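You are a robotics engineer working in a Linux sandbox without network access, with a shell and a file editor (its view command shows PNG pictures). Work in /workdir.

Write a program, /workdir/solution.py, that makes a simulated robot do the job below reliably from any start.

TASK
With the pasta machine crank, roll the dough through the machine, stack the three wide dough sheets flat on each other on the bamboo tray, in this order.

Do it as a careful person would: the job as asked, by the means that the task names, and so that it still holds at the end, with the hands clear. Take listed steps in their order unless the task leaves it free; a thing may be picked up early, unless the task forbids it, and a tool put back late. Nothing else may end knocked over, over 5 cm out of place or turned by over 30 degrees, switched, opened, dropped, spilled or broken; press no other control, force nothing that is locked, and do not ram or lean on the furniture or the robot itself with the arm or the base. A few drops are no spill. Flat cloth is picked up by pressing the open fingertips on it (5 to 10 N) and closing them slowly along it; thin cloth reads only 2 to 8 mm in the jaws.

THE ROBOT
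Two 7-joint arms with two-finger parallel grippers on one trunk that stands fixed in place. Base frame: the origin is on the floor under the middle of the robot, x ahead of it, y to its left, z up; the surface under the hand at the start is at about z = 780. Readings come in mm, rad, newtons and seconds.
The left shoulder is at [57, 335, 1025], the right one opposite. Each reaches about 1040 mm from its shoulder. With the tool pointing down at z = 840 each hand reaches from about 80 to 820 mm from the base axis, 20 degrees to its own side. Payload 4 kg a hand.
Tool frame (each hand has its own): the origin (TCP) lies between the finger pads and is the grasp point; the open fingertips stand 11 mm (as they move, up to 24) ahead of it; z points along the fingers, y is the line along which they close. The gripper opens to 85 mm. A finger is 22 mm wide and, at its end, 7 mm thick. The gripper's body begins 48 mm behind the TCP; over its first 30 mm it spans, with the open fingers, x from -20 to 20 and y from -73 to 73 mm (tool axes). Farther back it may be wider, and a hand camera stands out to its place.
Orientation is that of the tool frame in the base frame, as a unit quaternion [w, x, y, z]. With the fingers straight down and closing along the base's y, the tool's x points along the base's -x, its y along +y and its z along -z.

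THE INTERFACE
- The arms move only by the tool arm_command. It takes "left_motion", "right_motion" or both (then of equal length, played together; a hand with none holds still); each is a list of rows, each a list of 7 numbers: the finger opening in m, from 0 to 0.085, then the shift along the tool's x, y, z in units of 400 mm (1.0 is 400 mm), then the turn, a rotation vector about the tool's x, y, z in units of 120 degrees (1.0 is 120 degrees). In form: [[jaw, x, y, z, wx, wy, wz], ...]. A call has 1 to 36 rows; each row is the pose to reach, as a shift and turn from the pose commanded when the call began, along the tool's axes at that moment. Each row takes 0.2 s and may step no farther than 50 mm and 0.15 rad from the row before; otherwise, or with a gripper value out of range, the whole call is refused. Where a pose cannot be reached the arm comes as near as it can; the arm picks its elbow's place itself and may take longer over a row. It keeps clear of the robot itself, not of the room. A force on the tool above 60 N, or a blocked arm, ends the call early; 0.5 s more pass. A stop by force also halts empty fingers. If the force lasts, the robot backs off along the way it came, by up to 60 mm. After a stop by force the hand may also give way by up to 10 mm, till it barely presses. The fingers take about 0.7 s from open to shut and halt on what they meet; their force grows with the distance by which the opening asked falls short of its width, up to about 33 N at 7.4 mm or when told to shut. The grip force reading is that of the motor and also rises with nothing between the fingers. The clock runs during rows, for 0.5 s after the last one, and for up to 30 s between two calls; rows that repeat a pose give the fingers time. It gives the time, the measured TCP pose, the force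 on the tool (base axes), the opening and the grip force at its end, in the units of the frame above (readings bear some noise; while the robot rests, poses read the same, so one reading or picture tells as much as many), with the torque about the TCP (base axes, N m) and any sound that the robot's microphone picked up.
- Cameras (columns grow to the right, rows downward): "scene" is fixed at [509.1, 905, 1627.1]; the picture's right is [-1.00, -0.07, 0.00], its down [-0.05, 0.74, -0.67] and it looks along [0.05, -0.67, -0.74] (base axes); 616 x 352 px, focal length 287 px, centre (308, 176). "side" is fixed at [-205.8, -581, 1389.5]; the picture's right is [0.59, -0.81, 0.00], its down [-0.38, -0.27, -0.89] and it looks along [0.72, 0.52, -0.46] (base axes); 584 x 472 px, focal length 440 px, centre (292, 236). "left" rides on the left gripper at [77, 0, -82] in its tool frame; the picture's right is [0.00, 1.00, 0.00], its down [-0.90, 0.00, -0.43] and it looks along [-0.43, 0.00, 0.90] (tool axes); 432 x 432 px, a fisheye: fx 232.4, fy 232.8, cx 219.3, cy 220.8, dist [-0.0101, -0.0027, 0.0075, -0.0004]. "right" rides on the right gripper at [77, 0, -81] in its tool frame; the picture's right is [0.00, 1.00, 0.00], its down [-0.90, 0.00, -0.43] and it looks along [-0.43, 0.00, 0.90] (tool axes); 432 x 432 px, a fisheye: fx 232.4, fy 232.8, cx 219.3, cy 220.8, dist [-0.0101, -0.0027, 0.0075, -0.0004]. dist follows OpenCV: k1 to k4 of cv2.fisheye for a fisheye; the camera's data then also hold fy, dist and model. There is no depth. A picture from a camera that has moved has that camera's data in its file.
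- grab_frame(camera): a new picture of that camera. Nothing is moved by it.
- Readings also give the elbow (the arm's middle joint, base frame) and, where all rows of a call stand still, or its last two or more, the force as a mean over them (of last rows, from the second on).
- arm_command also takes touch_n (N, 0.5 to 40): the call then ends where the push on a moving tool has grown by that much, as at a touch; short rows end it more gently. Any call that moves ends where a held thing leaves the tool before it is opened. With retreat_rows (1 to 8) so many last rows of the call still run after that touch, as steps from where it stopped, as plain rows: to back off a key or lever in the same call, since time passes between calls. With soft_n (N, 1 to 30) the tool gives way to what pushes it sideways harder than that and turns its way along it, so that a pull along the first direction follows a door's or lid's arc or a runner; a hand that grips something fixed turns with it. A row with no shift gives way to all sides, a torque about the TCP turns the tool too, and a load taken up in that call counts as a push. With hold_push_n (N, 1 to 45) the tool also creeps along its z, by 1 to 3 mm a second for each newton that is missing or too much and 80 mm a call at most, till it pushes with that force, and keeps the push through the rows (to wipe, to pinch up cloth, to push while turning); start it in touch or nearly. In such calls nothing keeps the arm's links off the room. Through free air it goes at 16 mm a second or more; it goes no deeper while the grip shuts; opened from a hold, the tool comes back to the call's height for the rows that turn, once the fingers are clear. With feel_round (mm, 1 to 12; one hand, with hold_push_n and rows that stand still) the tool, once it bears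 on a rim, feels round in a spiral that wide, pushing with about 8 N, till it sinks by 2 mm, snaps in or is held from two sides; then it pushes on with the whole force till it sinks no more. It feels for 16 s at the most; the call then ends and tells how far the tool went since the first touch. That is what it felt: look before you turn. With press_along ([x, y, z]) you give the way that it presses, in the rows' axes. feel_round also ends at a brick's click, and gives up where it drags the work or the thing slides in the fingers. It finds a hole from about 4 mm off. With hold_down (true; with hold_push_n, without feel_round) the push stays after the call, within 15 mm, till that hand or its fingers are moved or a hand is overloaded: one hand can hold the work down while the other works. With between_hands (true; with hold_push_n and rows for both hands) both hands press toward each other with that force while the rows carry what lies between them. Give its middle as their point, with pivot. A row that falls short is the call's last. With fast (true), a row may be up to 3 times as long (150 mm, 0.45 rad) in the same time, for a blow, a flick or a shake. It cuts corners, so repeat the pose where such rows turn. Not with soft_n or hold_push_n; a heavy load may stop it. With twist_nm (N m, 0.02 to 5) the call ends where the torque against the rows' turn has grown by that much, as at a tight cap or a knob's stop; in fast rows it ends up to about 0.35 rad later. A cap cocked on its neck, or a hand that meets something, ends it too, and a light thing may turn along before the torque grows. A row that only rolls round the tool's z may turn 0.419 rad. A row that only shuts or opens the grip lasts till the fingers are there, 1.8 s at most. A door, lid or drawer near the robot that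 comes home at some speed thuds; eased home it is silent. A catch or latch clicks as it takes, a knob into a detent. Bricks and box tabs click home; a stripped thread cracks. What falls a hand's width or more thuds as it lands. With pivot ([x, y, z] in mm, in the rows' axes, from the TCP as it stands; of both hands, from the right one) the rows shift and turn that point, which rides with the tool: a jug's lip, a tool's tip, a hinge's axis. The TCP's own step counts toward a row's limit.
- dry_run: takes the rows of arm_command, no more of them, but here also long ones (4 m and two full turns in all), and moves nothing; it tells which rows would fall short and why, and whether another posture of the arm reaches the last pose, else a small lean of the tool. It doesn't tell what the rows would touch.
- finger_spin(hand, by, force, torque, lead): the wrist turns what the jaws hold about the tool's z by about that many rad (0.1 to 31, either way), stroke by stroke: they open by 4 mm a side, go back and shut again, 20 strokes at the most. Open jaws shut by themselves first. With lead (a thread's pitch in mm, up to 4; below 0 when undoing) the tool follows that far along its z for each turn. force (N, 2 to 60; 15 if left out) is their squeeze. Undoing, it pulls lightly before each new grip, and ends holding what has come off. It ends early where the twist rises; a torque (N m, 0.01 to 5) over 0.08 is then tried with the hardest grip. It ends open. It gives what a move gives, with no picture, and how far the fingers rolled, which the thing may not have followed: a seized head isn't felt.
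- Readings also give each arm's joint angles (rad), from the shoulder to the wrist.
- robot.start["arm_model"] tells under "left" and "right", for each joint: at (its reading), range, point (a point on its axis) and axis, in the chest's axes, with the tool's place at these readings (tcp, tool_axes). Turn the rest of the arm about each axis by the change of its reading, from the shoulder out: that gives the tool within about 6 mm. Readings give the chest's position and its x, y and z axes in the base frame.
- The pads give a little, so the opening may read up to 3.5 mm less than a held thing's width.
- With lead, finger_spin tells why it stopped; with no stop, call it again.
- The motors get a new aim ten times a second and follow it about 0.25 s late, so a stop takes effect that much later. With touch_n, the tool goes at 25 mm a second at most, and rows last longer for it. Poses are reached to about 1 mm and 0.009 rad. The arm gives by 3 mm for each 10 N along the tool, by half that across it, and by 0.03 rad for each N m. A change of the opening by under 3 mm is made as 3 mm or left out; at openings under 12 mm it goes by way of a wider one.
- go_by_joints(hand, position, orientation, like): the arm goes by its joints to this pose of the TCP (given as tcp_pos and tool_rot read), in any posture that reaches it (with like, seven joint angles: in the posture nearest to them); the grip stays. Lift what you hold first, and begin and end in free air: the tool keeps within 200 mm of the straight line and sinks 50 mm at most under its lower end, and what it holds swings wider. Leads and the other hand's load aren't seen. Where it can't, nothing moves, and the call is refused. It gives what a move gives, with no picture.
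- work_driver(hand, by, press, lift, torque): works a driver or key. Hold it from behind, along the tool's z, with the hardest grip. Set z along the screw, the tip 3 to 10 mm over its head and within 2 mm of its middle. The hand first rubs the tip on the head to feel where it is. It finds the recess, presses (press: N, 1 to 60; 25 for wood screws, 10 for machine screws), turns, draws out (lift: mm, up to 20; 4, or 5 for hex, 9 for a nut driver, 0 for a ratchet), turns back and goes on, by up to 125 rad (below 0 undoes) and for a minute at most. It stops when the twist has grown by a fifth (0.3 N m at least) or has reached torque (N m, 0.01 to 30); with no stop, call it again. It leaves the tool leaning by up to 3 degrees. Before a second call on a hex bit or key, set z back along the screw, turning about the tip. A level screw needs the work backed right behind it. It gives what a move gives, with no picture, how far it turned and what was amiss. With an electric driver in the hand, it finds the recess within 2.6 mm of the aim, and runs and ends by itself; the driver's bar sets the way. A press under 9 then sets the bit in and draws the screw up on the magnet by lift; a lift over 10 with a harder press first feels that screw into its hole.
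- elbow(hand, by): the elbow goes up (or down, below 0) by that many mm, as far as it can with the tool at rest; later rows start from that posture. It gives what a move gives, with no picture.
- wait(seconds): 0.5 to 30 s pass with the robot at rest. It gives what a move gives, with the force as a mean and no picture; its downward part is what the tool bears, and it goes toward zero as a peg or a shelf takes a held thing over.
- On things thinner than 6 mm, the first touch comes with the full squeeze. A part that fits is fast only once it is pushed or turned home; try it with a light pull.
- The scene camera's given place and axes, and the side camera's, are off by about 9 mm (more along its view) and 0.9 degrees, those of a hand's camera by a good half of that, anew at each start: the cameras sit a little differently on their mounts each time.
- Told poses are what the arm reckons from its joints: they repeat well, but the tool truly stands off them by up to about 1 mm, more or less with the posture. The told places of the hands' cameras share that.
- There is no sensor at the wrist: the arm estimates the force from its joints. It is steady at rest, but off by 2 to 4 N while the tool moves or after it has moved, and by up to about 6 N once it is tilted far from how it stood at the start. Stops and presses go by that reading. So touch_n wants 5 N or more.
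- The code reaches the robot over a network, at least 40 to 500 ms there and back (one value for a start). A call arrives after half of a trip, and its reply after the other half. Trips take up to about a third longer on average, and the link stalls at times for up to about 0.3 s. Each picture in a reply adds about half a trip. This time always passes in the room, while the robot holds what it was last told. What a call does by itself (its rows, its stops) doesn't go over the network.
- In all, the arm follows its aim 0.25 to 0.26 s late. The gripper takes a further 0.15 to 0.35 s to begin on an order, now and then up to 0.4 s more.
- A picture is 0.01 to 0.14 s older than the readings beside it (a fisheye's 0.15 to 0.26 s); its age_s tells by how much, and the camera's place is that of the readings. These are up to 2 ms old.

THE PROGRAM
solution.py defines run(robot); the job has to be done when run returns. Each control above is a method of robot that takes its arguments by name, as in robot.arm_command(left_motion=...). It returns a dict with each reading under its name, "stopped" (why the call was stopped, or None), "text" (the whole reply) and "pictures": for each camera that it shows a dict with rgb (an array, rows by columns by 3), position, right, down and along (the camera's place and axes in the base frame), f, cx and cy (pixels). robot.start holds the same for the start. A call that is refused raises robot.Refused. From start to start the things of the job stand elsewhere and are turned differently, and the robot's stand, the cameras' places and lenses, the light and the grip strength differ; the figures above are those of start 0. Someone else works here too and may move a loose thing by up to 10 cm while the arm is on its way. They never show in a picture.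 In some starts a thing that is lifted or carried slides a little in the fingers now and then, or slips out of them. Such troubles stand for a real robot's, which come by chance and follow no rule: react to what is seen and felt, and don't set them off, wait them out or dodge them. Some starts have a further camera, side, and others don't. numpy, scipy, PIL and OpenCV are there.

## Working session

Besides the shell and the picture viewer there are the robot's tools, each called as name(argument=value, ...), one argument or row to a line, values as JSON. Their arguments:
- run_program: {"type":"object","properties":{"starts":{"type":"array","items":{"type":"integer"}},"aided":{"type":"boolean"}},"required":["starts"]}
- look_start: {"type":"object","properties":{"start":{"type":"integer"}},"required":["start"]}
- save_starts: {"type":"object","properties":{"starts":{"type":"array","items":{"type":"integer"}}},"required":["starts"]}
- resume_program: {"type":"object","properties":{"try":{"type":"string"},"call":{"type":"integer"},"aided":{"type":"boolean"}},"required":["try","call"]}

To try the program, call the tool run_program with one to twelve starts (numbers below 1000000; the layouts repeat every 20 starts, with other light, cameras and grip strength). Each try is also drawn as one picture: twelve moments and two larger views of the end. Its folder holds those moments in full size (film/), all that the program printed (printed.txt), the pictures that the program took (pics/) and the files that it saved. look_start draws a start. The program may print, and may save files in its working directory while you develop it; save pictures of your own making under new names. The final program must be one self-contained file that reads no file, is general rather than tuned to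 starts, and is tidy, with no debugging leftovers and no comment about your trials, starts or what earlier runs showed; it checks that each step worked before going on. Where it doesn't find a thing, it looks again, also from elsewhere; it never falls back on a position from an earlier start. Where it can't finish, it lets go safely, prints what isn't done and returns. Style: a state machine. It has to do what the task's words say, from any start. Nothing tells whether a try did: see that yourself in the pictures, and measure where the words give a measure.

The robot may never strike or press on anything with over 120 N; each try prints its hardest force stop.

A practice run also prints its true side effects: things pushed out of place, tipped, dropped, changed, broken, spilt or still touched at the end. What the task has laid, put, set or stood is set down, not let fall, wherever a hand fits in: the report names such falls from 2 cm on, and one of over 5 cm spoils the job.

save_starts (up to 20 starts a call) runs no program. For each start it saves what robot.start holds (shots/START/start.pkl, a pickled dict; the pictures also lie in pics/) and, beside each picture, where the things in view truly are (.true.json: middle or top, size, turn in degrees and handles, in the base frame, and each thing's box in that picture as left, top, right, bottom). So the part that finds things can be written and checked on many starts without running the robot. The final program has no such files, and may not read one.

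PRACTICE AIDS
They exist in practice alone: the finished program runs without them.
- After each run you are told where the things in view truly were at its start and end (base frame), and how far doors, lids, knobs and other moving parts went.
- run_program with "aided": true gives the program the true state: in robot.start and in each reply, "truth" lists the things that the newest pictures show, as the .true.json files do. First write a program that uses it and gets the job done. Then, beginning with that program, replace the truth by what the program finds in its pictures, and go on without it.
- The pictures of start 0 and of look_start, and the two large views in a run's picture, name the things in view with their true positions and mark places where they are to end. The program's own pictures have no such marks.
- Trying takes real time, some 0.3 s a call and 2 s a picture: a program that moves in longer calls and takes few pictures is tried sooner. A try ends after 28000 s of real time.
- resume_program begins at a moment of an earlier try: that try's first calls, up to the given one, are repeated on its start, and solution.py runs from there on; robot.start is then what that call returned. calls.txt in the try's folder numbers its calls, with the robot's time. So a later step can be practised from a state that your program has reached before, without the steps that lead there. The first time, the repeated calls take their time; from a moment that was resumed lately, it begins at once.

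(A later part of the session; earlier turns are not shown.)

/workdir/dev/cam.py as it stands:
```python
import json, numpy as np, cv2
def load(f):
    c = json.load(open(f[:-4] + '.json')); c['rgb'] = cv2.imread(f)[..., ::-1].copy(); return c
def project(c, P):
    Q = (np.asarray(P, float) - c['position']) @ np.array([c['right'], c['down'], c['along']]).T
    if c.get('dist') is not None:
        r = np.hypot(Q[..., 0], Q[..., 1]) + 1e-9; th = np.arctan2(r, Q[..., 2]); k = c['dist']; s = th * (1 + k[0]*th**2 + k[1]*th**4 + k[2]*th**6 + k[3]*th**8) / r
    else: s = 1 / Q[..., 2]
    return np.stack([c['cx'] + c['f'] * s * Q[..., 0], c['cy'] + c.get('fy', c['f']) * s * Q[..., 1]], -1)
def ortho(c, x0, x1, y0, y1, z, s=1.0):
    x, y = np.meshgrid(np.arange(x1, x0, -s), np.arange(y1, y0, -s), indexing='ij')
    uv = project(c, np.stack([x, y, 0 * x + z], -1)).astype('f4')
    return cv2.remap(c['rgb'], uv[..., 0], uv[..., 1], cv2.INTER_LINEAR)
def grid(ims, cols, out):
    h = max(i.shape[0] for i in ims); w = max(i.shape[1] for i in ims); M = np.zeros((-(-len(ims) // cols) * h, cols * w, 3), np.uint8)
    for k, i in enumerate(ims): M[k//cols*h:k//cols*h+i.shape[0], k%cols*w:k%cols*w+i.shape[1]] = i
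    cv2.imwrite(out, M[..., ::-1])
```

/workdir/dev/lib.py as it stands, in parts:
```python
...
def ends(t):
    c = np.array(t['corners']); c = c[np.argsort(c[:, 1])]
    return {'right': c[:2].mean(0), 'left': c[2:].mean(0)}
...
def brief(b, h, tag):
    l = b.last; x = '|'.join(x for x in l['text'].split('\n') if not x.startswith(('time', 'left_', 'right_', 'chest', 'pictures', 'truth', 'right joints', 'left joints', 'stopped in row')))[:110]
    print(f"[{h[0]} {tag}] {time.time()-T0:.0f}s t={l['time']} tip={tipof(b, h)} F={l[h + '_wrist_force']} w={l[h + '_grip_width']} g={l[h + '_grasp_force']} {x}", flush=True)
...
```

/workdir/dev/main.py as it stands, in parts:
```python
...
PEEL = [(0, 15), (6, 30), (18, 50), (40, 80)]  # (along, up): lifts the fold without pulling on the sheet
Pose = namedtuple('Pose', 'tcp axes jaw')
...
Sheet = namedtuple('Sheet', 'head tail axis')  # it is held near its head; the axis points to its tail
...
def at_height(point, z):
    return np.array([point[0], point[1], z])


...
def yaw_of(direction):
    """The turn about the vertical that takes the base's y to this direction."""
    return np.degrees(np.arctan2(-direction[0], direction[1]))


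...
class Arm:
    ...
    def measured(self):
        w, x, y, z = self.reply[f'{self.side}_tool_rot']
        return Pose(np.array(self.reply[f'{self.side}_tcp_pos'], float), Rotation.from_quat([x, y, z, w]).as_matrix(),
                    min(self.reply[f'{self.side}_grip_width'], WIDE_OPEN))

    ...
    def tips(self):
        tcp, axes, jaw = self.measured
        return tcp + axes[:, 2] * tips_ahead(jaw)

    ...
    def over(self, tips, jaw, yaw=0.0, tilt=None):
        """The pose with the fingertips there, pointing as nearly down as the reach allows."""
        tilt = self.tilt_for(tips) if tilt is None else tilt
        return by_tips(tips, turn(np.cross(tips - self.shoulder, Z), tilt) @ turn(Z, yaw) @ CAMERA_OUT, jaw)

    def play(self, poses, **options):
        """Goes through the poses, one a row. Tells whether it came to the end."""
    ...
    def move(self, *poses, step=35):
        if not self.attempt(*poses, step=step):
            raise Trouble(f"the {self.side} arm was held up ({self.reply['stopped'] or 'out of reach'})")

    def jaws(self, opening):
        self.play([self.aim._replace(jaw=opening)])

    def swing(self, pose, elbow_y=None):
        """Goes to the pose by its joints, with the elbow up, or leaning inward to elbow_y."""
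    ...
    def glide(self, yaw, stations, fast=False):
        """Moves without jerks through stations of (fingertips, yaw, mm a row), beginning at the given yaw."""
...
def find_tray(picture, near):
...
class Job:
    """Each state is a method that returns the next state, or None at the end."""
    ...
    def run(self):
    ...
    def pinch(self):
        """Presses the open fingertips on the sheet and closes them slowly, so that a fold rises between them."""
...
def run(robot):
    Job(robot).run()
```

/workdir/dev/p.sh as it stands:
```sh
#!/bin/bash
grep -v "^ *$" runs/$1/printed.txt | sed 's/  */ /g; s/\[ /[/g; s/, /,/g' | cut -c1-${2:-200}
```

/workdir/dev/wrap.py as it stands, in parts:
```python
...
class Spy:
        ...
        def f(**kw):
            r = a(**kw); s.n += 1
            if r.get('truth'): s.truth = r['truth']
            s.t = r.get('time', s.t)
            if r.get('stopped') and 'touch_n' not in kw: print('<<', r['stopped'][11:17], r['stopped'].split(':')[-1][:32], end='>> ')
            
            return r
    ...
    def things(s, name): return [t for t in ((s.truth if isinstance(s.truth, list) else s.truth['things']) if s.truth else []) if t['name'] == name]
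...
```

run_program(
  starts=[60,63,66,69,75,78],
  aided=true,
)

```text
start 60: the program ran to its end; ended at 257 s after 112 calls; force stops 0; side effects: none; picture: runs/026_start60/film.png
truly, at the start (base frame, mm): pasta machine crank middle [503.0, -495.0, 871.0], turned to -0.0 degrees (shut 0.0, open 360.0); flattened dough piece middle [532.0, -547.0, 901.0]; dough sheet middle [804.0, -276.0, 782.0]; dough sheet middle [740.0, -286.0, 782.0]; dough sheet middle [676.0, -285.0, 782.0]; bamboo tray middle [718.0, 457.0, 796.0], turned -88.0 degrees; purple spatula middle [522.0, -296.0, 784.0], turned -151.0 degrees; dough lump middle [616.0, 74.0, 827.0]; floury dough bowl middle [608.0, 58.0, 827.0], turned -90.0 degrees; plain roller middle [566.0, -548.0, 880.0], turned to -0.0 degrees (shut 0.0, open 360.0); thickness dial middle [668.0, -536.0, 880.0], turned to 45.0 degrees (shut 0.0, open 270.0); left wide noodle roller middle [563.0, -600.0, 887.0], turned to 0.0 degrees (shut 0.0, open 360.0); right wide noodle roller middle [562.0, -617.0, 887.0], turned to 0.0 degrees (shut 0.0, open 360.0); dough ball middle [797.0, 105.0, 797.0]; left fine noodle roller middle [561.0, -635.0, 887.0], turned to 0.0 degrees (shut 0.0, open 360.0)
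truly, at the end (base frame, mm): pasta machine crank middle [503.0, -495.0, 871.0], turned to -0.0 degrees (shut 0.0, open 360.0); flattened dough piece middle [532.0, -547.0, 901.0]; dough sheet middle [600.0, 384.0, 800.0]; dough sheet middle [599.0, 383.0, 796.0]; dough sheet middle [610.0, 399.0, 792.0]; bamboo tray middle [718.0, 457.0, 796.0], turned -88.0 degrees; thickness dial middle [668.0, -536.0, 880.0], turned to 45.0 degrees (shut 0.0, open 270.0); pepper packet middle [813.0, -526.0, 820.0]; purple spatula middle [522.0, -296.0, 784.0], turned -151.0 degrees; baking powder lid middle [750.0, -585.0, 884.0], turned 100.0 degrees; margarine lid middle [865.0, -563.0, 866.0], turned -65.0 degrees; dough ball middle [864.0, -93.0, 795.0]; baking powder tub middle [750.0, -585.0, 835.0], turned 100.0 degrees; plain roller middle [566.0, -548.0, 880.0], turned to -0.0 degrees (shut 0.0, open 360.0); margarine tub middle [865.0, -563.0, 826.0], turned -65.0 degrees; blue plastic basin middle [814.0, -586.0, 829.0], turned -90.0 degrees
truly, parts that move: pasta machine crank turns from 0 (shut) to 360 (open) degrees: -0 at the start, -0 to -0 on the way, -0 at the end; plain roller turns from 0 (shut) to 360 (open) degrees: -0 at the start, -0 to -0 on the way, -0 at the end; thickness dial turns from 0 (shut) to 270 (open) degrees: 45 at the start, 45 to 45 on the way, 45 at the end; left wide noodle roller turns from 0 (shut) to 360 (open) degrees: 0 at the start, 0 to 0 on the way, 0 at the end; right wide noodle roller turns from 0 (shut) to 360 (open) degrees: 0 at the start, 0 to 0 on the way, 0 at the end; left fine noodle roller turns from 0 (shut) to 360 (open) degrees: 0 at the start, 0 to 0 on the way, 0 at the end; right fine noodle roller turns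 from 0 (shut) to 360 (open) degrees: 0 at the start, 0 to 0 on the way, 0 at the end

start 63: the program ran to its end; ended at 234 s after 118 calls; force stops 0; side effects: none; picture: runs/026_start63/film.png
truly, at the start (base frame, mm): pasta machine crank middle [503.0, -445.0, 871.0], turned to -0.0 degrees (shut 0.0, open 360.0); flattened dough piece middle [532.0, -497.0, 901.0]; dough sheet middle [804.0, -226.0, 782.0]; dough sheet middle [740.0, -236.0, 782.0]; dough sheet middle [676.0, -235.0, 782.0]; bamboo tray middle [727.0, 509.0, 796.0], turned -92.0 degrees; purple spatula middle [522.0, -246.0, 784.0], turned -151.0 degrees; dough lump middle [616.0, 124.0, 827.0]; floury dough bowl middle [608.0, 108.0, 827.0], turned -90.0 degrees; plain roller middle [566.0, -498.0, 880.0], turned to -0.0 degrees (shut 0.0, open 360.0); thickness dial middle [668.0, -486.0, 880.0], turned to 45.0 degrees (shut 0.0, open 270.0); right wide noodle roller middle [562.0, -567.0, 887.0], turned to 0.0 degrees (shut 0.0, open 360.0)
truly, at the end (base frame, mm): pasta machine crank middle [503.0, -445.0, 871.0], turned to -0.0 degrees (shut 0.0, open 360.0); flattened dough piece middle [532.0, -497.0, 901.0]; dough sheet middle [577.0, 477.0, 799.0]; dough sheet middle [581.0, 478.0, 794.0]; dough sheet middle [591.0, 438.0, 792.0]; bamboo tray middle [727.0, 509.0, 796.0], turned -92.0 degrees; thickness dial middle [668.0, -486.0, 880.0], turned to 45.0 degrees (shut 0.0, open 270.0); pepper packet middle [813.0, -476.0, 820.0]; dried celery packet middle [771.0, -482.0, 807.0]; purple spatula middle [522.0, -246.0, 784.0], turned -151.0 degrees; baking powder lid middle [750.0, -535.0, 884.0], turned 100.0 degrees; margarine lid middle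 [865.0, -513.0, 866.0], turned -65.0 degrees; dough ball middle [864.0, -43.0, 795.0]; baking powder tub middle [750.0, -535.0, 835.0], turned 100.0 degrees; plain roller middle [566.0, -498.0, 880.0], turned to -0.0 degrees (shut 0.0, open 360.0); margarine tub middle [865.0, -513.0, 826.0], turned -65.0 degrees
truly, parts that move: pasta machine crank turns from 0 (shut) to 360 (open) degrees: -0 at the start, -0 to -0 on the way, -0 at the end; plain roller turns from 0 (shut) to 360 (open) degrees: -0 at the start, -0 to -0 on the way, -0 at the end; thickness dial turns from 0 (shut) to 270 (open) degrees: 45 at the start, 45 to 45 on the way, 45 at the end; right wide noodle roller turns from 0 (shut) to 360 (open) degrees: 0 at the start, 0 to 0 on the way, 0 at the end; left fine noodle roller turns from 0 (shut) to 360 (open) degrees: 0 at the start, 0 to 0 on the way, 0 at the end; right fine noodle roller turns from 0 (shut) to 360 (open) degrees: 0 at the start, 0 to 0 on the way, 0 at the end; left wide noodle roller turns from 0 (shut) to 360 (open) degrees: 0 at the start, 0 to 0 on the way, 0 at the end

start 66: the program ran to its end; ended at 261 s after 118 calls; force stops 0; side effects: none; picture: runs/026_start66/film.png
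truly, at the start (base frame, mm): pasta machine crank middle [503.0, -495.0, 871.0], turned to -0.0 degrees (shut 0.0, open 360.0); flattened dough piece middle [532.0, -547.0, 901.0]; dough sheet middle [804.0, -276.0, 782.0]; dough sheet middle [740.0, -286.0, 782.0]; dough sheet middle [676.0, -285.0, 782.0]; bamboo tray middle [599.0, 461.0, 796.0], turned -89.0 degrees; purple spatula middle [522.0, -296.0, 784.0], turned -151.0 degrees; plain roller middle [566.0, -548.0, 880.0], turned to -0.0 degrees (shut 0.0, open 360.0); dough lump middle [616.0, 74.0, 827.0]; floury dough bowl middle [608.0, 58.0, 827.0], turned -90.0 degrees; thickness dial middle [668.0, -536.0, 880.0], turned to 45.0 degrees (shut 0.0, open 270.0); left wide noodle roller middle [563.0, -600.0, 887.0], turned to 0.0 degrees (shut 0.0, open 360.0); right wide noodle roller middle [562.0, -617.0, 887.0], turned to 0.0 degrees (shut 0.0, open 360.0); left fine noodle roller middle [561.0, -635.0, 887.0], turned to 0.0 degrees (shut 0.0, open 360.0); right fine noodle roller middle [560.0, -652.0, 887.0], turned to 0.0 degrees (shut 0.0, open 360.0)
truly, at the end (base frame, mm): pasta machine crank middle [503.0, -495.0, 871.0], turned to -0.0 degrees (shut 0.0, open 360.0); flattened dough piece middle [532.0, -547.0, 901.0]; dough sheet middle [478.0, 413.0, 800.0]; dough sheet middle [482.0, 415.0, 796.0]; dough sheet middle [489.0, 429.0, 791.0]; bamboo tray middle [599.0, 461.0, 796.0], turned -89.0 degrees; thickness dial middle [668.0, -536.0, 880.0], turned to 45.0 degrees (shut 0.0, open 270.0); pepper packet middle [813.0, -526.0, 820.0]; purple spatula middle [522.0, -296.0, 784.0], turned -151.0 degrees; baking powder lid middle [750.0, -585.0, 884.0], turned 100.0 degrees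; margarine lid middle [865.0, -563.0, 866.0], turned -65.0 degrees; dough ball middle [864.0, -93.0, 795.0]; baking powder tub middle [750.0, -585.0, 835.0], turned 100.0 degrees; plain roller middle [566.0, -548.0, 880.0], turned to -0.0 degrees (shut 0.0, open 360.0); margarine tub middle [865.0, -563.0, 826.0], turned -65.0 degrees; blue plastic basin middle [814.0, -586.0, 829.0], turned -90.0 degrees
truly, parts that move: pasta machine crank turns from 0 (shut) to 360 (open) degrees: -0 at the start, -0 to -0 on the way, -0 at the end; plain roller turns from 0 (shut) to 360 (open) degrees: -0 at the start, -0 to -0 on the way, -0 at the end; thickness dial turns from 0 (shut) to 270 (open) degrees: 45 at the start, 45 to 45 on the way, 45 at the end; left wide noodle roller turns from 0 (shut) to 360 (open) degrees: 0 at the start, 0 to 0 on the way, 0 at the end; right wide noodle roller turns from 0 (shut) to 360 (open) degrees: 0 at the start, 0 to 0 on the way, 0 at the end; left fine noodle roller turns from 0 (shut) to 360 (open) degrees: 0 at the start, 0 to 0 on the way, 0 at the end; right fine noodle roller turns from 0 (shut) to 360 (open) degrees: 0 at the start, 0 to 0 on the way, 0 at the end

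start 69: the program ran to its end; ended at 249 s after 122 calls; force stops 0; side effects: none; picture: runs/026_start69/film.png
truly, at the start (base frame, mm): pasta machine crank middle [503.0, -395.0, 871.0], turned to -0.0 degrees (shut 0.0, open 360.0); flattened dough piece middle [532.0, -447.0, 901.0]; dough sheet middle [804.0, -176.0, 782.0]; dough sheet middle [740.0, -185.0, 782.0]; dough sheet middle [676.0, -185.0, 782.0]; bamboo tray middle [672.0, 536.0, 796.0], turned -86.0 degrees; dough lump middle [616.0, 174.0, 827.0]; floury dough bowl middle [608.0, 158.0, 827.0], turned -90.0 degrees; purple spatula middle [522.0, -196.0, 784.0], turned -151.0 degrees; plain roller middle [566.0, -448.0, 880.0], turned to -0.0 degrees (shut 0.0, open 360.0); dough ball middle [797.0, 205.0, 797.0]; thickness dial middle [668.0, -436.0, 880.0], turned to 45.0 degrees (shut 0.0, open 270.0); right wide noodle roller middle [562.0, -516.0, 887.0], turned to 0.0 degrees (shut 0.0, open 360.0); dough ball middle [811.0, 157.0, 797.0]; rested dough strip middle [808.0, 405.0, 791.0], its own corners [[724.0, 417.0, 791.0], [726.0, 388.0, 791.0], [892.0, 394.0, 790.0], [890.0, 422.0, 791.0]], 100% lying open
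truly, at the end (base frame, mm): pasta machine crank middle [503.0, -395.0, 871.0], turned to -0.0 degrees (shut 0.0, open 360.0); flattened dough piece middle [532.0, -447.0, 901.0]; dough sheet middle [548.0, 451.0, 800.0]; dough sheet middle [543.0, 445.0, 796.0]; dough sheet middle [549.0, 456.0, 792.0]; bamboo tray middle [672.0, 536.0, 796.0], turned -86.0 degrees; thickness dial middle [668.0, -436.0, 880.0], turned to 45.0 degrees (shut 0.0, open 270.0); pepper packet middle [813.0, -426.0, 820.0]; dried celery packet middle [771.0, -432.0, 807.0]; purple spatula middle [522.0, -196.0, 784.0], turned -151.0 degrees; baking powder lid middle [750.0, -485.0, 884.0], turned 100.0 degrees; margarine lid middle [865.0, -462.0, 866.0], turned -65.0 degrees; dough ball middle [864.0, 7.0, 795.0]; baking powder tub middle [750.0, -485.0, 835.0], turned 100.0 degrees; plain roller middle [566.0, -448.0, 880.0], turned to -0.0 degrees (shut 0.0, open 360.0); margarine tub middle [865.0, -462.0, 826.0], turned -65.0 degrees
truly, parts that move: pasta machine crank turns from 0 (shut) to 360 (open) degrees: -0 at the start, -0 to -0 on the way, -0 at the end; plain roller turns from 0 (shut) to 360 (open) degrees: -0 at the start, -0 to -0 on the way, -0 at the end; thickness dial turns from 0 (shut) to 270 (open) degrees: 45 at the start, 45 to 45 on the way, 45 at the end; right wide noodle roller turns from 0 (shut) to 360 (open) degrees: 0 at the start, 0 to 0 on the way, 0 at the end; right fine noodle roller turns from 0 (shut) to 360 (open) degrees: 0 at the start, 0 to 0 on the way, 0 at the end; left wide noodle roller turns from 0 (shut) to 360 (open) degrees: 0 at the start, 0 to 0 on the way, 0 at the end; left fine noodle roller turns from 0 (shut) to 360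 (open) degrees: 0 at the start, 0 to 0 on the way, 0 at the end

start 75: the program ran to its end; ended at 151 s after 70 calls; force stops 0; side effects: dough sheet is still touched; picture: runs/026_start75/film.png
truly, at the start (base frame, mm): pasta machine crank middle [503.0, -495.0, 871.0], turned to -0.0 degrees (shut 0.0, open 360.0); flattened dough piece middle [532.0, -547.0, 901.0]; dough sheet middle [804.0, -276.0, 782.0]; dough sheet middle [740.0, -286.0, 782.0]; dough sheet middle [676.0, -285.0, 782.0]; bamboo tray middle [723.0, 479.0, 796.0], turned -90.0 degrees; dough lump middle [616.0, 74.0, 827.0]; floury dough bowl middle [608.0, 58.0, 827.0], turned -90.0 degrees; purple spatula middle [522.0, -296.0, 784.0], turned -151.0 degrees
truly, at the end (base frame, mm): pasta machine crank middle [503.0, -495.0, 871.0], turned to -0.0 degrees (shut 0.0, open 360.0); flattened dough piece middle [532.0, -547.0, 901.0]; dough sheet middle [804.0, -276.0, 782.0]; dough sheet middle [740.0, -286.0, 782.0]; dough sheet middle [565.0, 367.0, 892.0]; bamboo tray middle [723.0, 479.0, 796.0], turned -90.0 degrees; dough lump middle [616.0, 74.0, 827.0]; floury dough bowl middle [608.0, 58.0, 827.0], turned -90.0 degrees; rolling pin middle [710.0, 735.0, 808.0], turned 0.0 degrees; rested dough strip middle [849.0, 338.0, 791.0], its own corners [[767.0, 357.0, 791.0], [766.0, 328.0, 791.0], [932.0, 321.0, 790.0], [932.0, 350.0, 791.0]], 100% lying open; rested dough strip middle [845.0, 414.0, 791.0], its own corners [[756.0, 429.0, 790.0], [757.0, 398.0, 791.0], [934.0, 401.0, 791.0], [933.0, 432.0, 791.0]], 100% lying open; rested dough strip middle [860.0, 376.0, 791.0], its own corners [[786.0, 390.0, 790.0], [786.0, 364.0, 790.0],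 [935.0, 363.0, 790.0], [934.0, 389.0, 790.0]], 100% lying open; rested dough strip middle [856.0, 452.0, 791.0], its own corners [[777.0, 468.0, 790.0], [777.0, 441.0, 791.0], [935.0, 437.0, 791.0], [935.0, 464.0, 791.0]], 100% lying open; steel mixing bowl middle [600.0, 925.0, 842.0], turned -90.0 degrees; dough ball middle [797.0, 105.0, 797.0]; dough ball middle [853.0, 111.0, 796.0]
truly, parts that move: pasta machine crank turns from 0 (shut) to 360 (open) degrees: -0 at the start, -0 to -0 on the way, -0 at the end; plain roller turns from 0 (shut) to 360 (open) degrees: -0 at the start, -0 to -0 on the way, -0 at the end; right wide noodle roller turns from 0 (shut) to 360 (open) degrees: 0 at the start, 0 to 0 on the way, 0 at the end; left fine noodle roller turns from 0 (shut) to 360 (open) degrees: 0 at the start, 0 to 0 on the way, 0 at the end; right fine noodle roller turns from 0 (shut) to 360 (open) degrees: 0 at the start, 0 to 0 on the way, 0 at the end; thickness dial turns from 0 (shut) to 270 (open) degrees: 45 at the start, 45 to 45 on the way, 45 at the end; left wide noodle roller turns from 0 (shut) to 360 (open) degrees: 0 at the start, 0 to 0 on the way, 0 at the end

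start 78: the program ran to its end; ended at 320 s after 154 calls; force stops 0; side effects: dough sheet is still touched; picture: runs/026_start78/film.png
truly, at the start (base frame, mm): pasta machine crank middle [503.0, -595.0, 871.0], turned to -0.0 degrees (shut 0.0, open 360.0); flattened dough piece middle [532.0, -647.0, 901.0]; dough sheet middle [804.0, -376.0, 782.0]; dough sheet middle [740.0, -386.0, 782.0]; dough sheet middle [676.0, -385.0, 782.0]; bamboo tray middle [680.0, 353.0, 796.0], turned -87.0 degrees; dough lump middle [616.0, -26.0, 827.0]; floury dough bowl middle [608.0, -42.0, 827.0], turned -90.0 degrees; purple spatula middle [522.0, -396.0, 784.0], turned -151.0 degrees; dough ball middle [797.0, 5.0, 797.0]
truly, at the end (base frame, mm): pasta machine crank middle [503.0, -595.0, 871.0], turned to -0.0 degrees (shut 0.0, open 360.0); flattened dough piece middle [532.0, -647.0, 901.0]; dough sheet middle [575.0, -483.0, 932.0]; dough sheet middle [579.0, 296.0, 796.0]; dough sheet middle [592.0, 315.0, 792.0]; bamboo tray middle [680.0, 353.0, 796.0], turned -87.0 degrees; purple spatula middle [522.0, -396.0, 784.0], turned -151.0 degrees; plain roller middle [566.0, -648.0, 880.0], turned to -0.0 degrees (shut 0.0, open 360.0); thickness dial middle [668.0, -636.0, 880.0], turned to 45.0 degrees (shut 0.0, open 270.0); right wide noodle roller middle [562.0, -717.0, 887.0], turned to 0.0 degrees (shut 0.0, open 360.0); left fine noodle roller middle [561.0, -735.0, 887.0], turned to 0.0 degrees (shut 0.0, open 360.0); baking powder lid middle [750.0, -685.0, 884.0], turned 100.0 degrees; right fine noodle roller middle [560.0, -752.0, 887.0], turned to 0.0 degrees (shut 0.0, open 360.0); baking powder tub middle [750.0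, -685.0, 835.0], turned 100.0 degrees; pepper packet middle [813.0, -626.0, 820.0]; blue plastic basin middle [814.0, -686.0, 829.0], turned -90.0 degrees
truly, parts that move: pasta machine crank turns from 0 (shut) to 360 (open) degrees: -0 at the start, -0 to -0 on the way, -0 at the end; plain roller turns from 0 (shut) to 360 (open) degrees: -0 at the start, -0 to -0 on the way, -0 at the end; right wide noodle roller turns from 0 (shut) to 360 (open) degrees: 0 at the start, 0 to 0 on the way, 0 at the end; left fine noodle roller turns from 0 (shut) to 360 (open) degrees: 0 at the start, 0 to 0 on the way, 0 at the end; right fine noodle roller turns from 0 (shut) to 360 (open) degrees: 0 at the start, 0 to 0 on the way, 0 at the end; thickness dial turns from 0 (shut) to 270 (open) degrees: 45 at the start, 45 to 45 on the way, 45 at the end; left wide noodle roller turns from 0 (shut) to 360 (open) degrees: 0 at the start, 0 to 0 on the way, 0 at the end
```

```bash
cd /workdir; for s in 60 63 66 69 75 78; do echo "== $s"; bash dev/p.sh 026_start$s 520 | grep -v "hub" | sed 's/stopped in //; s/(right hand): the held thing left the tool; the comma/LEFT/'; done; grep -rl "rested dough strip" shots/*/pics/*.json runs/026*/pics/*.json | head -3
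```

```text
== 60
tray err [-6.9 -0.3] tilt 23
pinch 5.9/1.8 [6.0]4.9/2.7 [4.6]4.3/3.1 [3.6]3.5/4.4 lift 3.2/2.7 carry 3.2/1.9 lay 3.2/1.8 #39 lifted0 rel top20 [-30 -30 162 175] stack[192 57] che top10 [-32 -31 162 175] t115.3 wall385
pinch 5.9/1.0 [6.0]5.9/0.7 [4.6]4.3/2.1 [3.6]2.7/6.8 lift 2.4/5.8 carry 2.4/4.9 lay 2.4/4.6 #71 lifted0 rel top24 [-32 -19 133 145] stack[189 57] che top15 [-31 -18 133 145] t186.3 wall705
pinch 6.5/0.6 [6.0]5.1/2.4 [4.6]3.5/3.8 lift 3.2/2.5 carry 2.7/2.1 lay 2.7/1.6 #101 lifted0 rel top29 [-30 -13 125 146] stack[191 60] che top19 [-30 -12 125 146] t253.8 wall1062
The dough is rolled and the sheets are stacked.
== 63
tray err [-3.9 -1.9] tilt 29
pinch 7.2/0.6 [6.0]6.0/0.7 [4.6]4.8/2.7 [3.6]2.0/23.8 [2.8]3.5/2.3 lift 3.2/2.5 carry 3.2/2.3 lay 3.2/2.2 #41 lifted0 rel top25 [-32 -21 141 153] stack[187 59] che top13 [-34 -23 141 153] t106.6 wall377
pinch 7.5/1.0 [6.0]5.5/1.9 [4.6]5.2/1.6 [3.6]3.5/4.9 lift 3.2/3.4 carry 3.2/3.8 lay 2.8/2.9 #73 lifted0 rel top23 [-36 -15 114 124] stack[205 87] che top15 [-36 -17 114 124] t167.8 wall672
pinch 7.2/0.8 [6.0]6.5/0.9 [4.6]4.8/1.3 [3.6]4.0/1.8 [2.8]3.2/4.8 lift 2.8/3.6 carry 2.8/2.8 lay 2.8/2.1 #107 lifted0 rel top27 [-36 -14 99 116] stack[202 93] che top19 [-38 -15 100 116] t232.0 wall1028
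Not done: sheet 2 does not lie flat and in line on the stack; sheet 3 does not lie flat and in line on the stack
== 66
tray err [-14.1 7.6] tilt 16
pinch 7.6/0.8 [6.0]5.6/2.3 [4.6]4.0/3.6 [3.6]3.6/5.3 lift 3.2/4.0 carry 3.2/3.2 lay 3.2/3.2 #39 lifted0 rel top22 [-28 -26 160 172] stack[201 57] che top10 [-29 -27 160 172] t114.6 wall367
pinch 6.5/1.2 [6.0]5.9/2.1 [4.6]4.3/0.0 [3.6]3.6/2.7 lift 3.2/1.4 carry 3.2/2.1 lay 3.2/1.1 #71 lifted0 rel top30 [-32 -21 137 147] stack[205 57] che top17 [-32 -17 137 147] t183.6 wall679
pinch 6.8/0.5 [6.0]6.5/1.7 [4.6]5.2/1.5 [3.6]1.6/15.9 [2.8]3.2/1.5 [2.6]2.3/5.7 lift 2.3/4.4 carry 2.0/4.0 lay 2.0/4.2 #107 lifted0 rel top36 [-28 -4 120 142] stack[203 63] che top21 [-30 -11 120 142] t258.6 wall1074
The dough is rolled and the sheets are stacked.
== 69
tray err [-5.4 1.2] tilt 27
pinch 7.8/0.4 [6.0]5.9/1.8 [4.6]4.7/3.0 [3.6]4.0/3.3 [2.8]3.1/5.0 lift 2.8/3.8 carry 2.8/3.4 lay 2.8/3.1 #41 lifted0 rel top22 [-25 -20 141 155] stack[179 60] che top11 [-27 -14 141 155] t110.1 wall387
pinch 7.1/1.1 [6.0]5.3/0.0 [4.6]5.3/0.9 [3.6]3.7/0.6 [2.8]3.1/1.6 [2.6]3.1/1.9 [2.4]2.5/5.9 lift 1.9/5.5 carry 1.9/5.5 lay 1.9/5.0 #79 lifted0 rel top30 [-30 -19 141 142] stack[183 59] che top18 [-31 -17 130 141] t182.9 wall758
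pinch 7.8/0.8 [6.0]6.5/0.6 [4.6]4.3/0.6 [3.6]3.1/2.5 lift 3.1/1.8 carry 3.1/1.4 lay 3.1/1.1 #111 lifted60 rel top31 [-23 -12 126 147] stack[187 61] che top22 [-32 -26 131 147] t246.5 wall1114
The dough is rolled and the sheets are stacked.
== 75
tray err [-2.1 10.3] tilt 26
pinch 5.5/0.7 [6.0]4.1/3.2 [4.6]3.0/5.4 [3.6]2.2/9.2 [2.8]1.5/22.2 lift 0.7/34.7 carry 0.7/34.9 lay 0.7/35.0 #41 lifted530 rel top72 [-46 -37 84 96] lifted708 rel top72 [-44 -43 60 66] lifted765 rel top74 [-42 -39 47 48] lifted632 Not done: a sheet clings to the fingers; only 0 of 3 sheets are stacked
== 78
tray err [-10.8 4.4] tilt 8
pinch 7.6/1.0 [6.0]4.4/3.3 [4.6]2.9/5.9 [3.6]2.9/6.3 lift 2.9/1.7 carry 2.9/2.4 lay 2.9/2.4 #39 lifted0 rel top22 [-23 -23 168 180] stack[213 61] che top9 [-24 -24 168 180] t115.1 wall344
pinch 7.2/0.6 [6.0]4.4/4.0 [4.6]3.2/6.5 [3.6]3.2/5.9 lift 3.6/1.6 carry 3.2/1.9 lay 3.2/1.4 #71 lifted0 rel top29 [-27 -10 137 148] stack[218 64] che top15 [-29 -12 137 148] t185.1 wall673
pinch 6.8/0.5 [6.0]4.4/2.1 [4.6]4.0/2.7 [3.6]4.4/0.0 [2.8]2.5/0.1 [2.6]2.1/0.1 [2.4]2.1/0.1 pinch 7.6/2.3 [6.0]4.8/4.8 [4.6]4.0/6.3 [3.6]5.1/1.7 [2.8]2.9/10.8 lift 2.5/9.5 carry 5.1/7.9 lay 5.5/8.2 #136 lifted160 rel top81 [-46 -27 15 57] lifted124 rel top13 [-29 -28 148 149] stack[215 64] che top13 [-29 -28 148 149] t316.9 wall1846
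The dough is rolled and the sheets are stacked.
shots/15/pics/000_left.true.json
shots/15/pics/000_right.true.json
shots/15/pics/000_scene.true.json
```

```bash
cd /workdir && cat > dev/ends.py <<'E'
import sys,glob,json,numpy as np,cv2; sys.path.insert(0,'dev')
from cam import load,grid
# usage: ends.py nviews run...   -> the close left-hand views of the stack
n=int(sys.argv[1]); ims=[]
for r in sys.argv[2:]:
    F=[f[:-5]+'.png' for f in sorted(glob.glob(f'runs/{r}/pics/*_left.json')) if json.load(open(f))['position'][2]<1030]
    F=F[-n:]
    for k in range(n):
        im=load(F[k])['rgb'][70:270,60:380].copy() if k<len(F) else np.zeros((200,320,3),np.uint8)
        im=cv2.resize(im,None,fx=1.2,fy=1.2,interpolation=cv2.INTER_CUBIC)
        cv2.putText(im,r,(3,12),0,0.45,(255,255,255),1); ims.append(im)
grid(ims,3,'/tmp/a.png')
E
python3 dev/ends.py 3 026_start{60,63,66,69}
```

```text
(no output)
```

View /tmp/a.png

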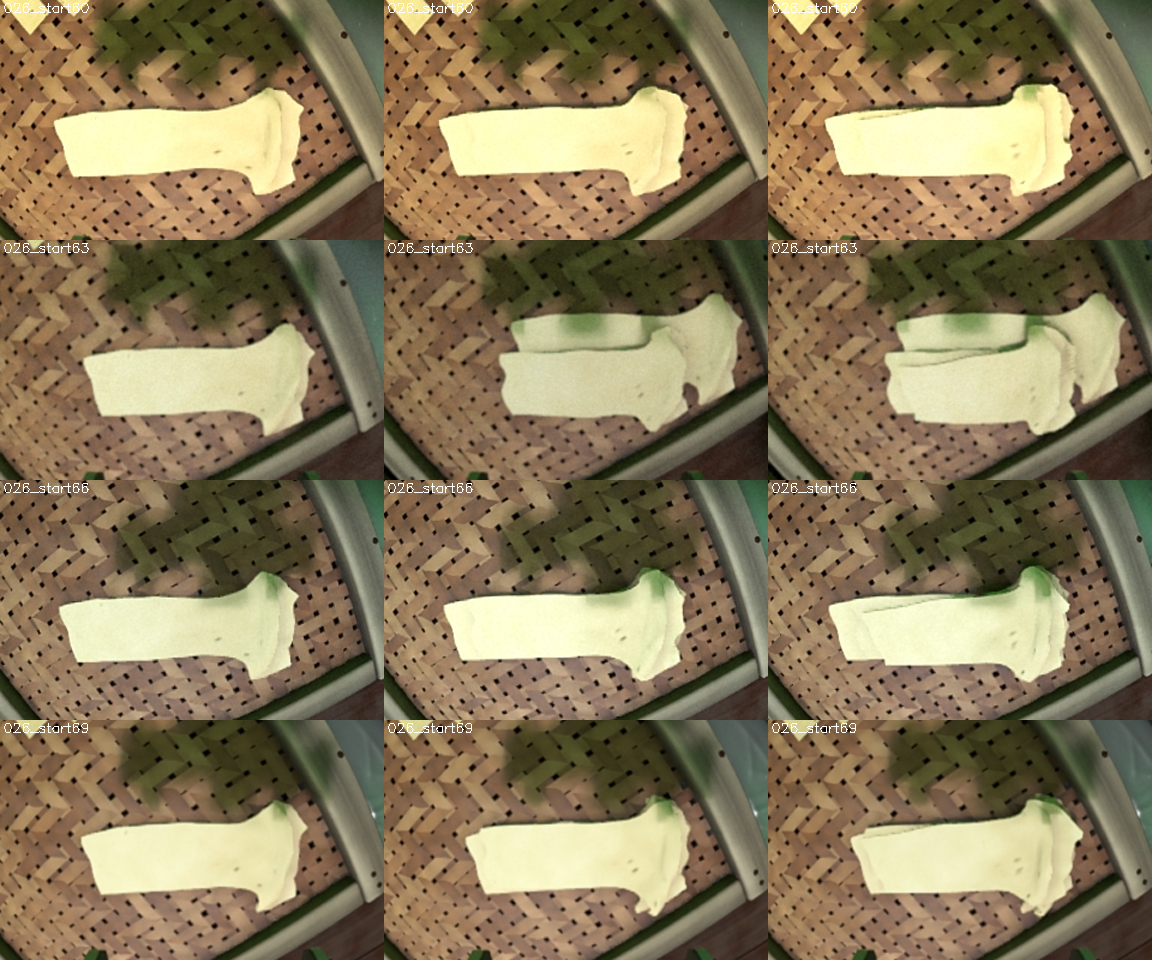

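```bash
cd /workdir && python3 - <<'E'
import sys,glob,json; sys.path.insert(0,'dev')
from cam import load, grid
from main import *
t=json.load(open('shots/15/pics/000_left.true.json')); print([k for k in t['things'] if 'strip' in k['name']][0])
ims=[]
R=sorted(glob.glob('runs/026_start78/pics/*_right.png')); print([r[-13:-10] for r in R])
ims+= [load(f)['rgb'] for f in R[-2:]]
ims.append(load(R[9])['rgb'])
L=sorted(glob.glob('runs/026_start63/pics/*_left.png'))
top=[f for f in L[1:] if load(f)['along'][2]<-0.85 and load(f)['position'][2]>1100]
for f in top:
    k=find_tray(load(f),np.array([727,509,790.])); print(f[-12:],k.corner,yaw_of(k.axes[:,1]))
ims.append(load(top[2])['rgb'])
L=sorted(glob.glob('runs/026_start78/pics/*_left.png'))
ims+= [load(f)['rgb'] for f in (L[-4],L[-2])]
grid(ims,3,'/tmp/a.png')
E
```

```text
{'name': 'rested dough strip', 'centre': [849.0, 338.0, 791.0], 'corners': [[932.0, 350.0, 791.0], [767.0, 357.0, 791.0], [766.0, 328.0, 791.0], [932.0, 321.0, 790.0]], 'top_z': 791.0, 'own_corners': [[767.0, 357.0, 791.0], [766.0, 328.0, 791.0], [932.0, 321.0, 790.0], [932.0, 350.0, 791.0]], 'lies_open': 1.0, 'box': [260, 302, 286, 348]}
['000', '001', '005', '007', '010', '012', '015', '023', '025', '047', '066', '068', '105', '107', '136', '138', '140', '143']
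019_left.png [506.80243281 340.25822493 790.        ] -2.385940551757812
034_left.png [507.2644446  340.74335544 790.        ] -2.245742797851563
079_left.png [509.27992249 390.30438281 790.        ] -2.2724533081054688
117_left.png [508.58128891 388.9507651  790.        ] -2.385940551757812
```

View /tmp/a.png

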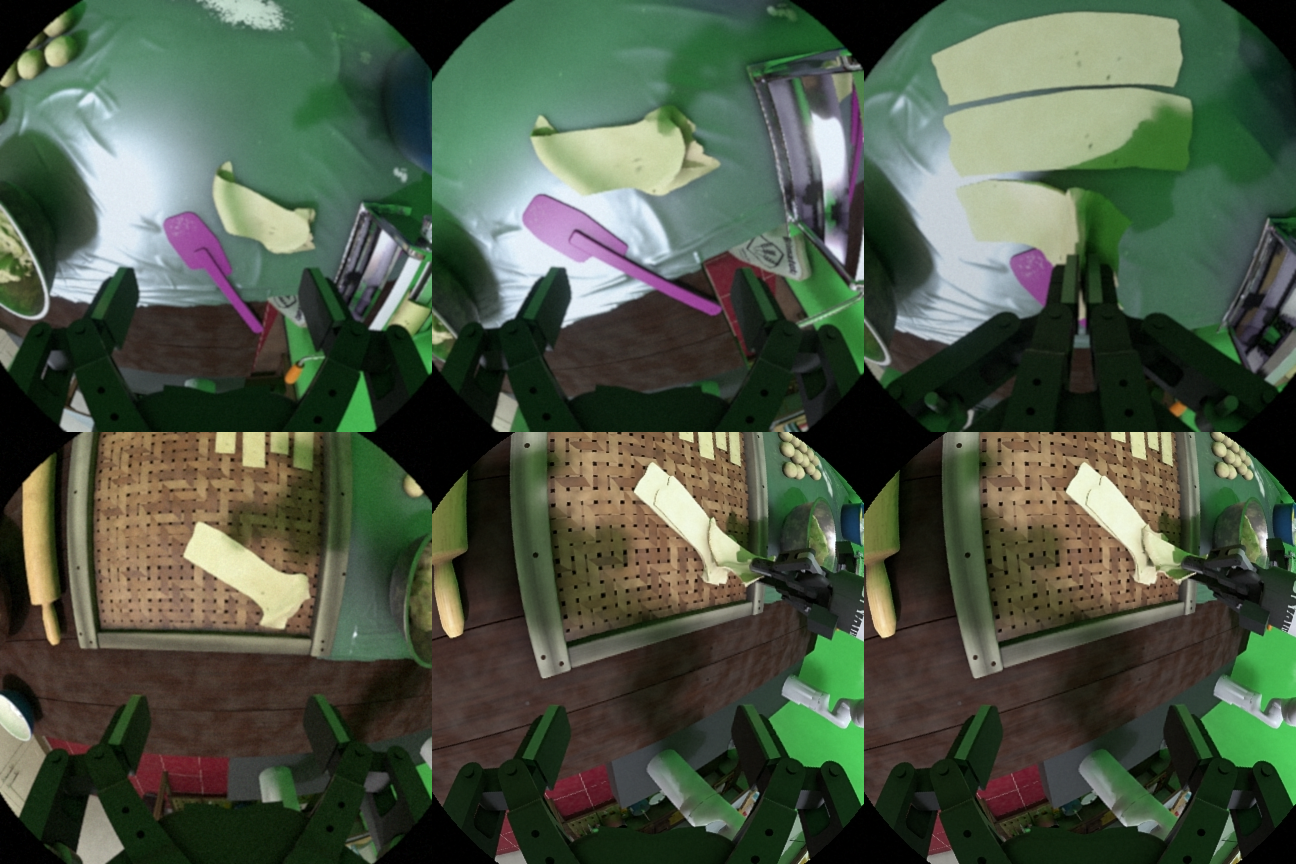

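```bash
cd /workdir
cat > dev/e20.py <<'E'

def run(robot):
    try: run_(robot)
    except Exception: print(traceback.format_exc()[-600:])
    print(' ' * 2500)
def run_(robot):
    global PINCH_SPAN, PINCH_INSET, PINCH_SHIFT
    robot = Spy(robot); j = Job(robot); a = j.right; Arm.jaws = _jaws; T0 = time.time()
    n = int(robot.start['left_tcp_pos'][1]) % 4
    V = [(58, 42, 16, 11), (46, 36, 11, 6), (58, 42, 16, 8), (46, 36, 11, 3.5)]
    plan = [V[(n + k) % 4] for k in range(5)] + [(58, 42, 16, 3.5)]
    xs = sorted(t['centre'][0] for t in robot.things('dough sheet')); a.swing(a.over(np.array([600, -330, 1000.]), 85))
    wg = lambda: f'{a.measured.jaw}/{a.squeeze}'
    for sgn in (1, -1):
        for i in range(3):
            S = lambda: min(robot.things('dough sheet'), key=lambda t: abs(t['centre'][0] - xs[i]))
            depth = lambda: f"d{S()['top_z'] - a.tips[2]:.0f}"
            c = np.array(S()['corners']); c = c[np.argsort(sgn * c[:, 1])]; ax = sgn * Y
            head = at_height(c[:2].mean(0) - 5 * ax, 780); j.sheet = Sheet(head, head + 190 * ax, ax); j.fold = None
            globals()['yaw_of'] = lambda d: 0.0
            PINCH_SPAN, PINCH_INSET, PINCH_SHIFT, h = plan.pop(0)
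            j.pinch(); print(f'\n{PINCH_SPAN}h{h} {wg()} {depth()}', end=' ')
            p = a.aim; a.play([p._replace(jaw=12)] * 3 + [Pose(p.tcp + (h - 3.5) * Z, p.axes, 12)])
            a.jaws(0); print(wg(), depth(), end=' ')
            peel = [(j.fold + k * ax + z * Z, 0, 25) for k, z in PEEL[1:3]]
            ok = a.glide(0, peel); print('|', wg(), depth(), end=' ')
            a.move(a.over(j.fold + (h + 4) * Z, 0), step=20)
            a.jaws(24); a.move(a.over(j.fold + 55 * Z, 24), step=15); print(f'w{time.time()-T0:.0f}', end=' ')
            if S()['top_z'] > 822: print('STUCK', depth()); return
            if time.time() - T0 > 1100: return
E
cat dev/main.py dev/wrap.py dev/e20.py > solution.py
```

```text
(no output)
```

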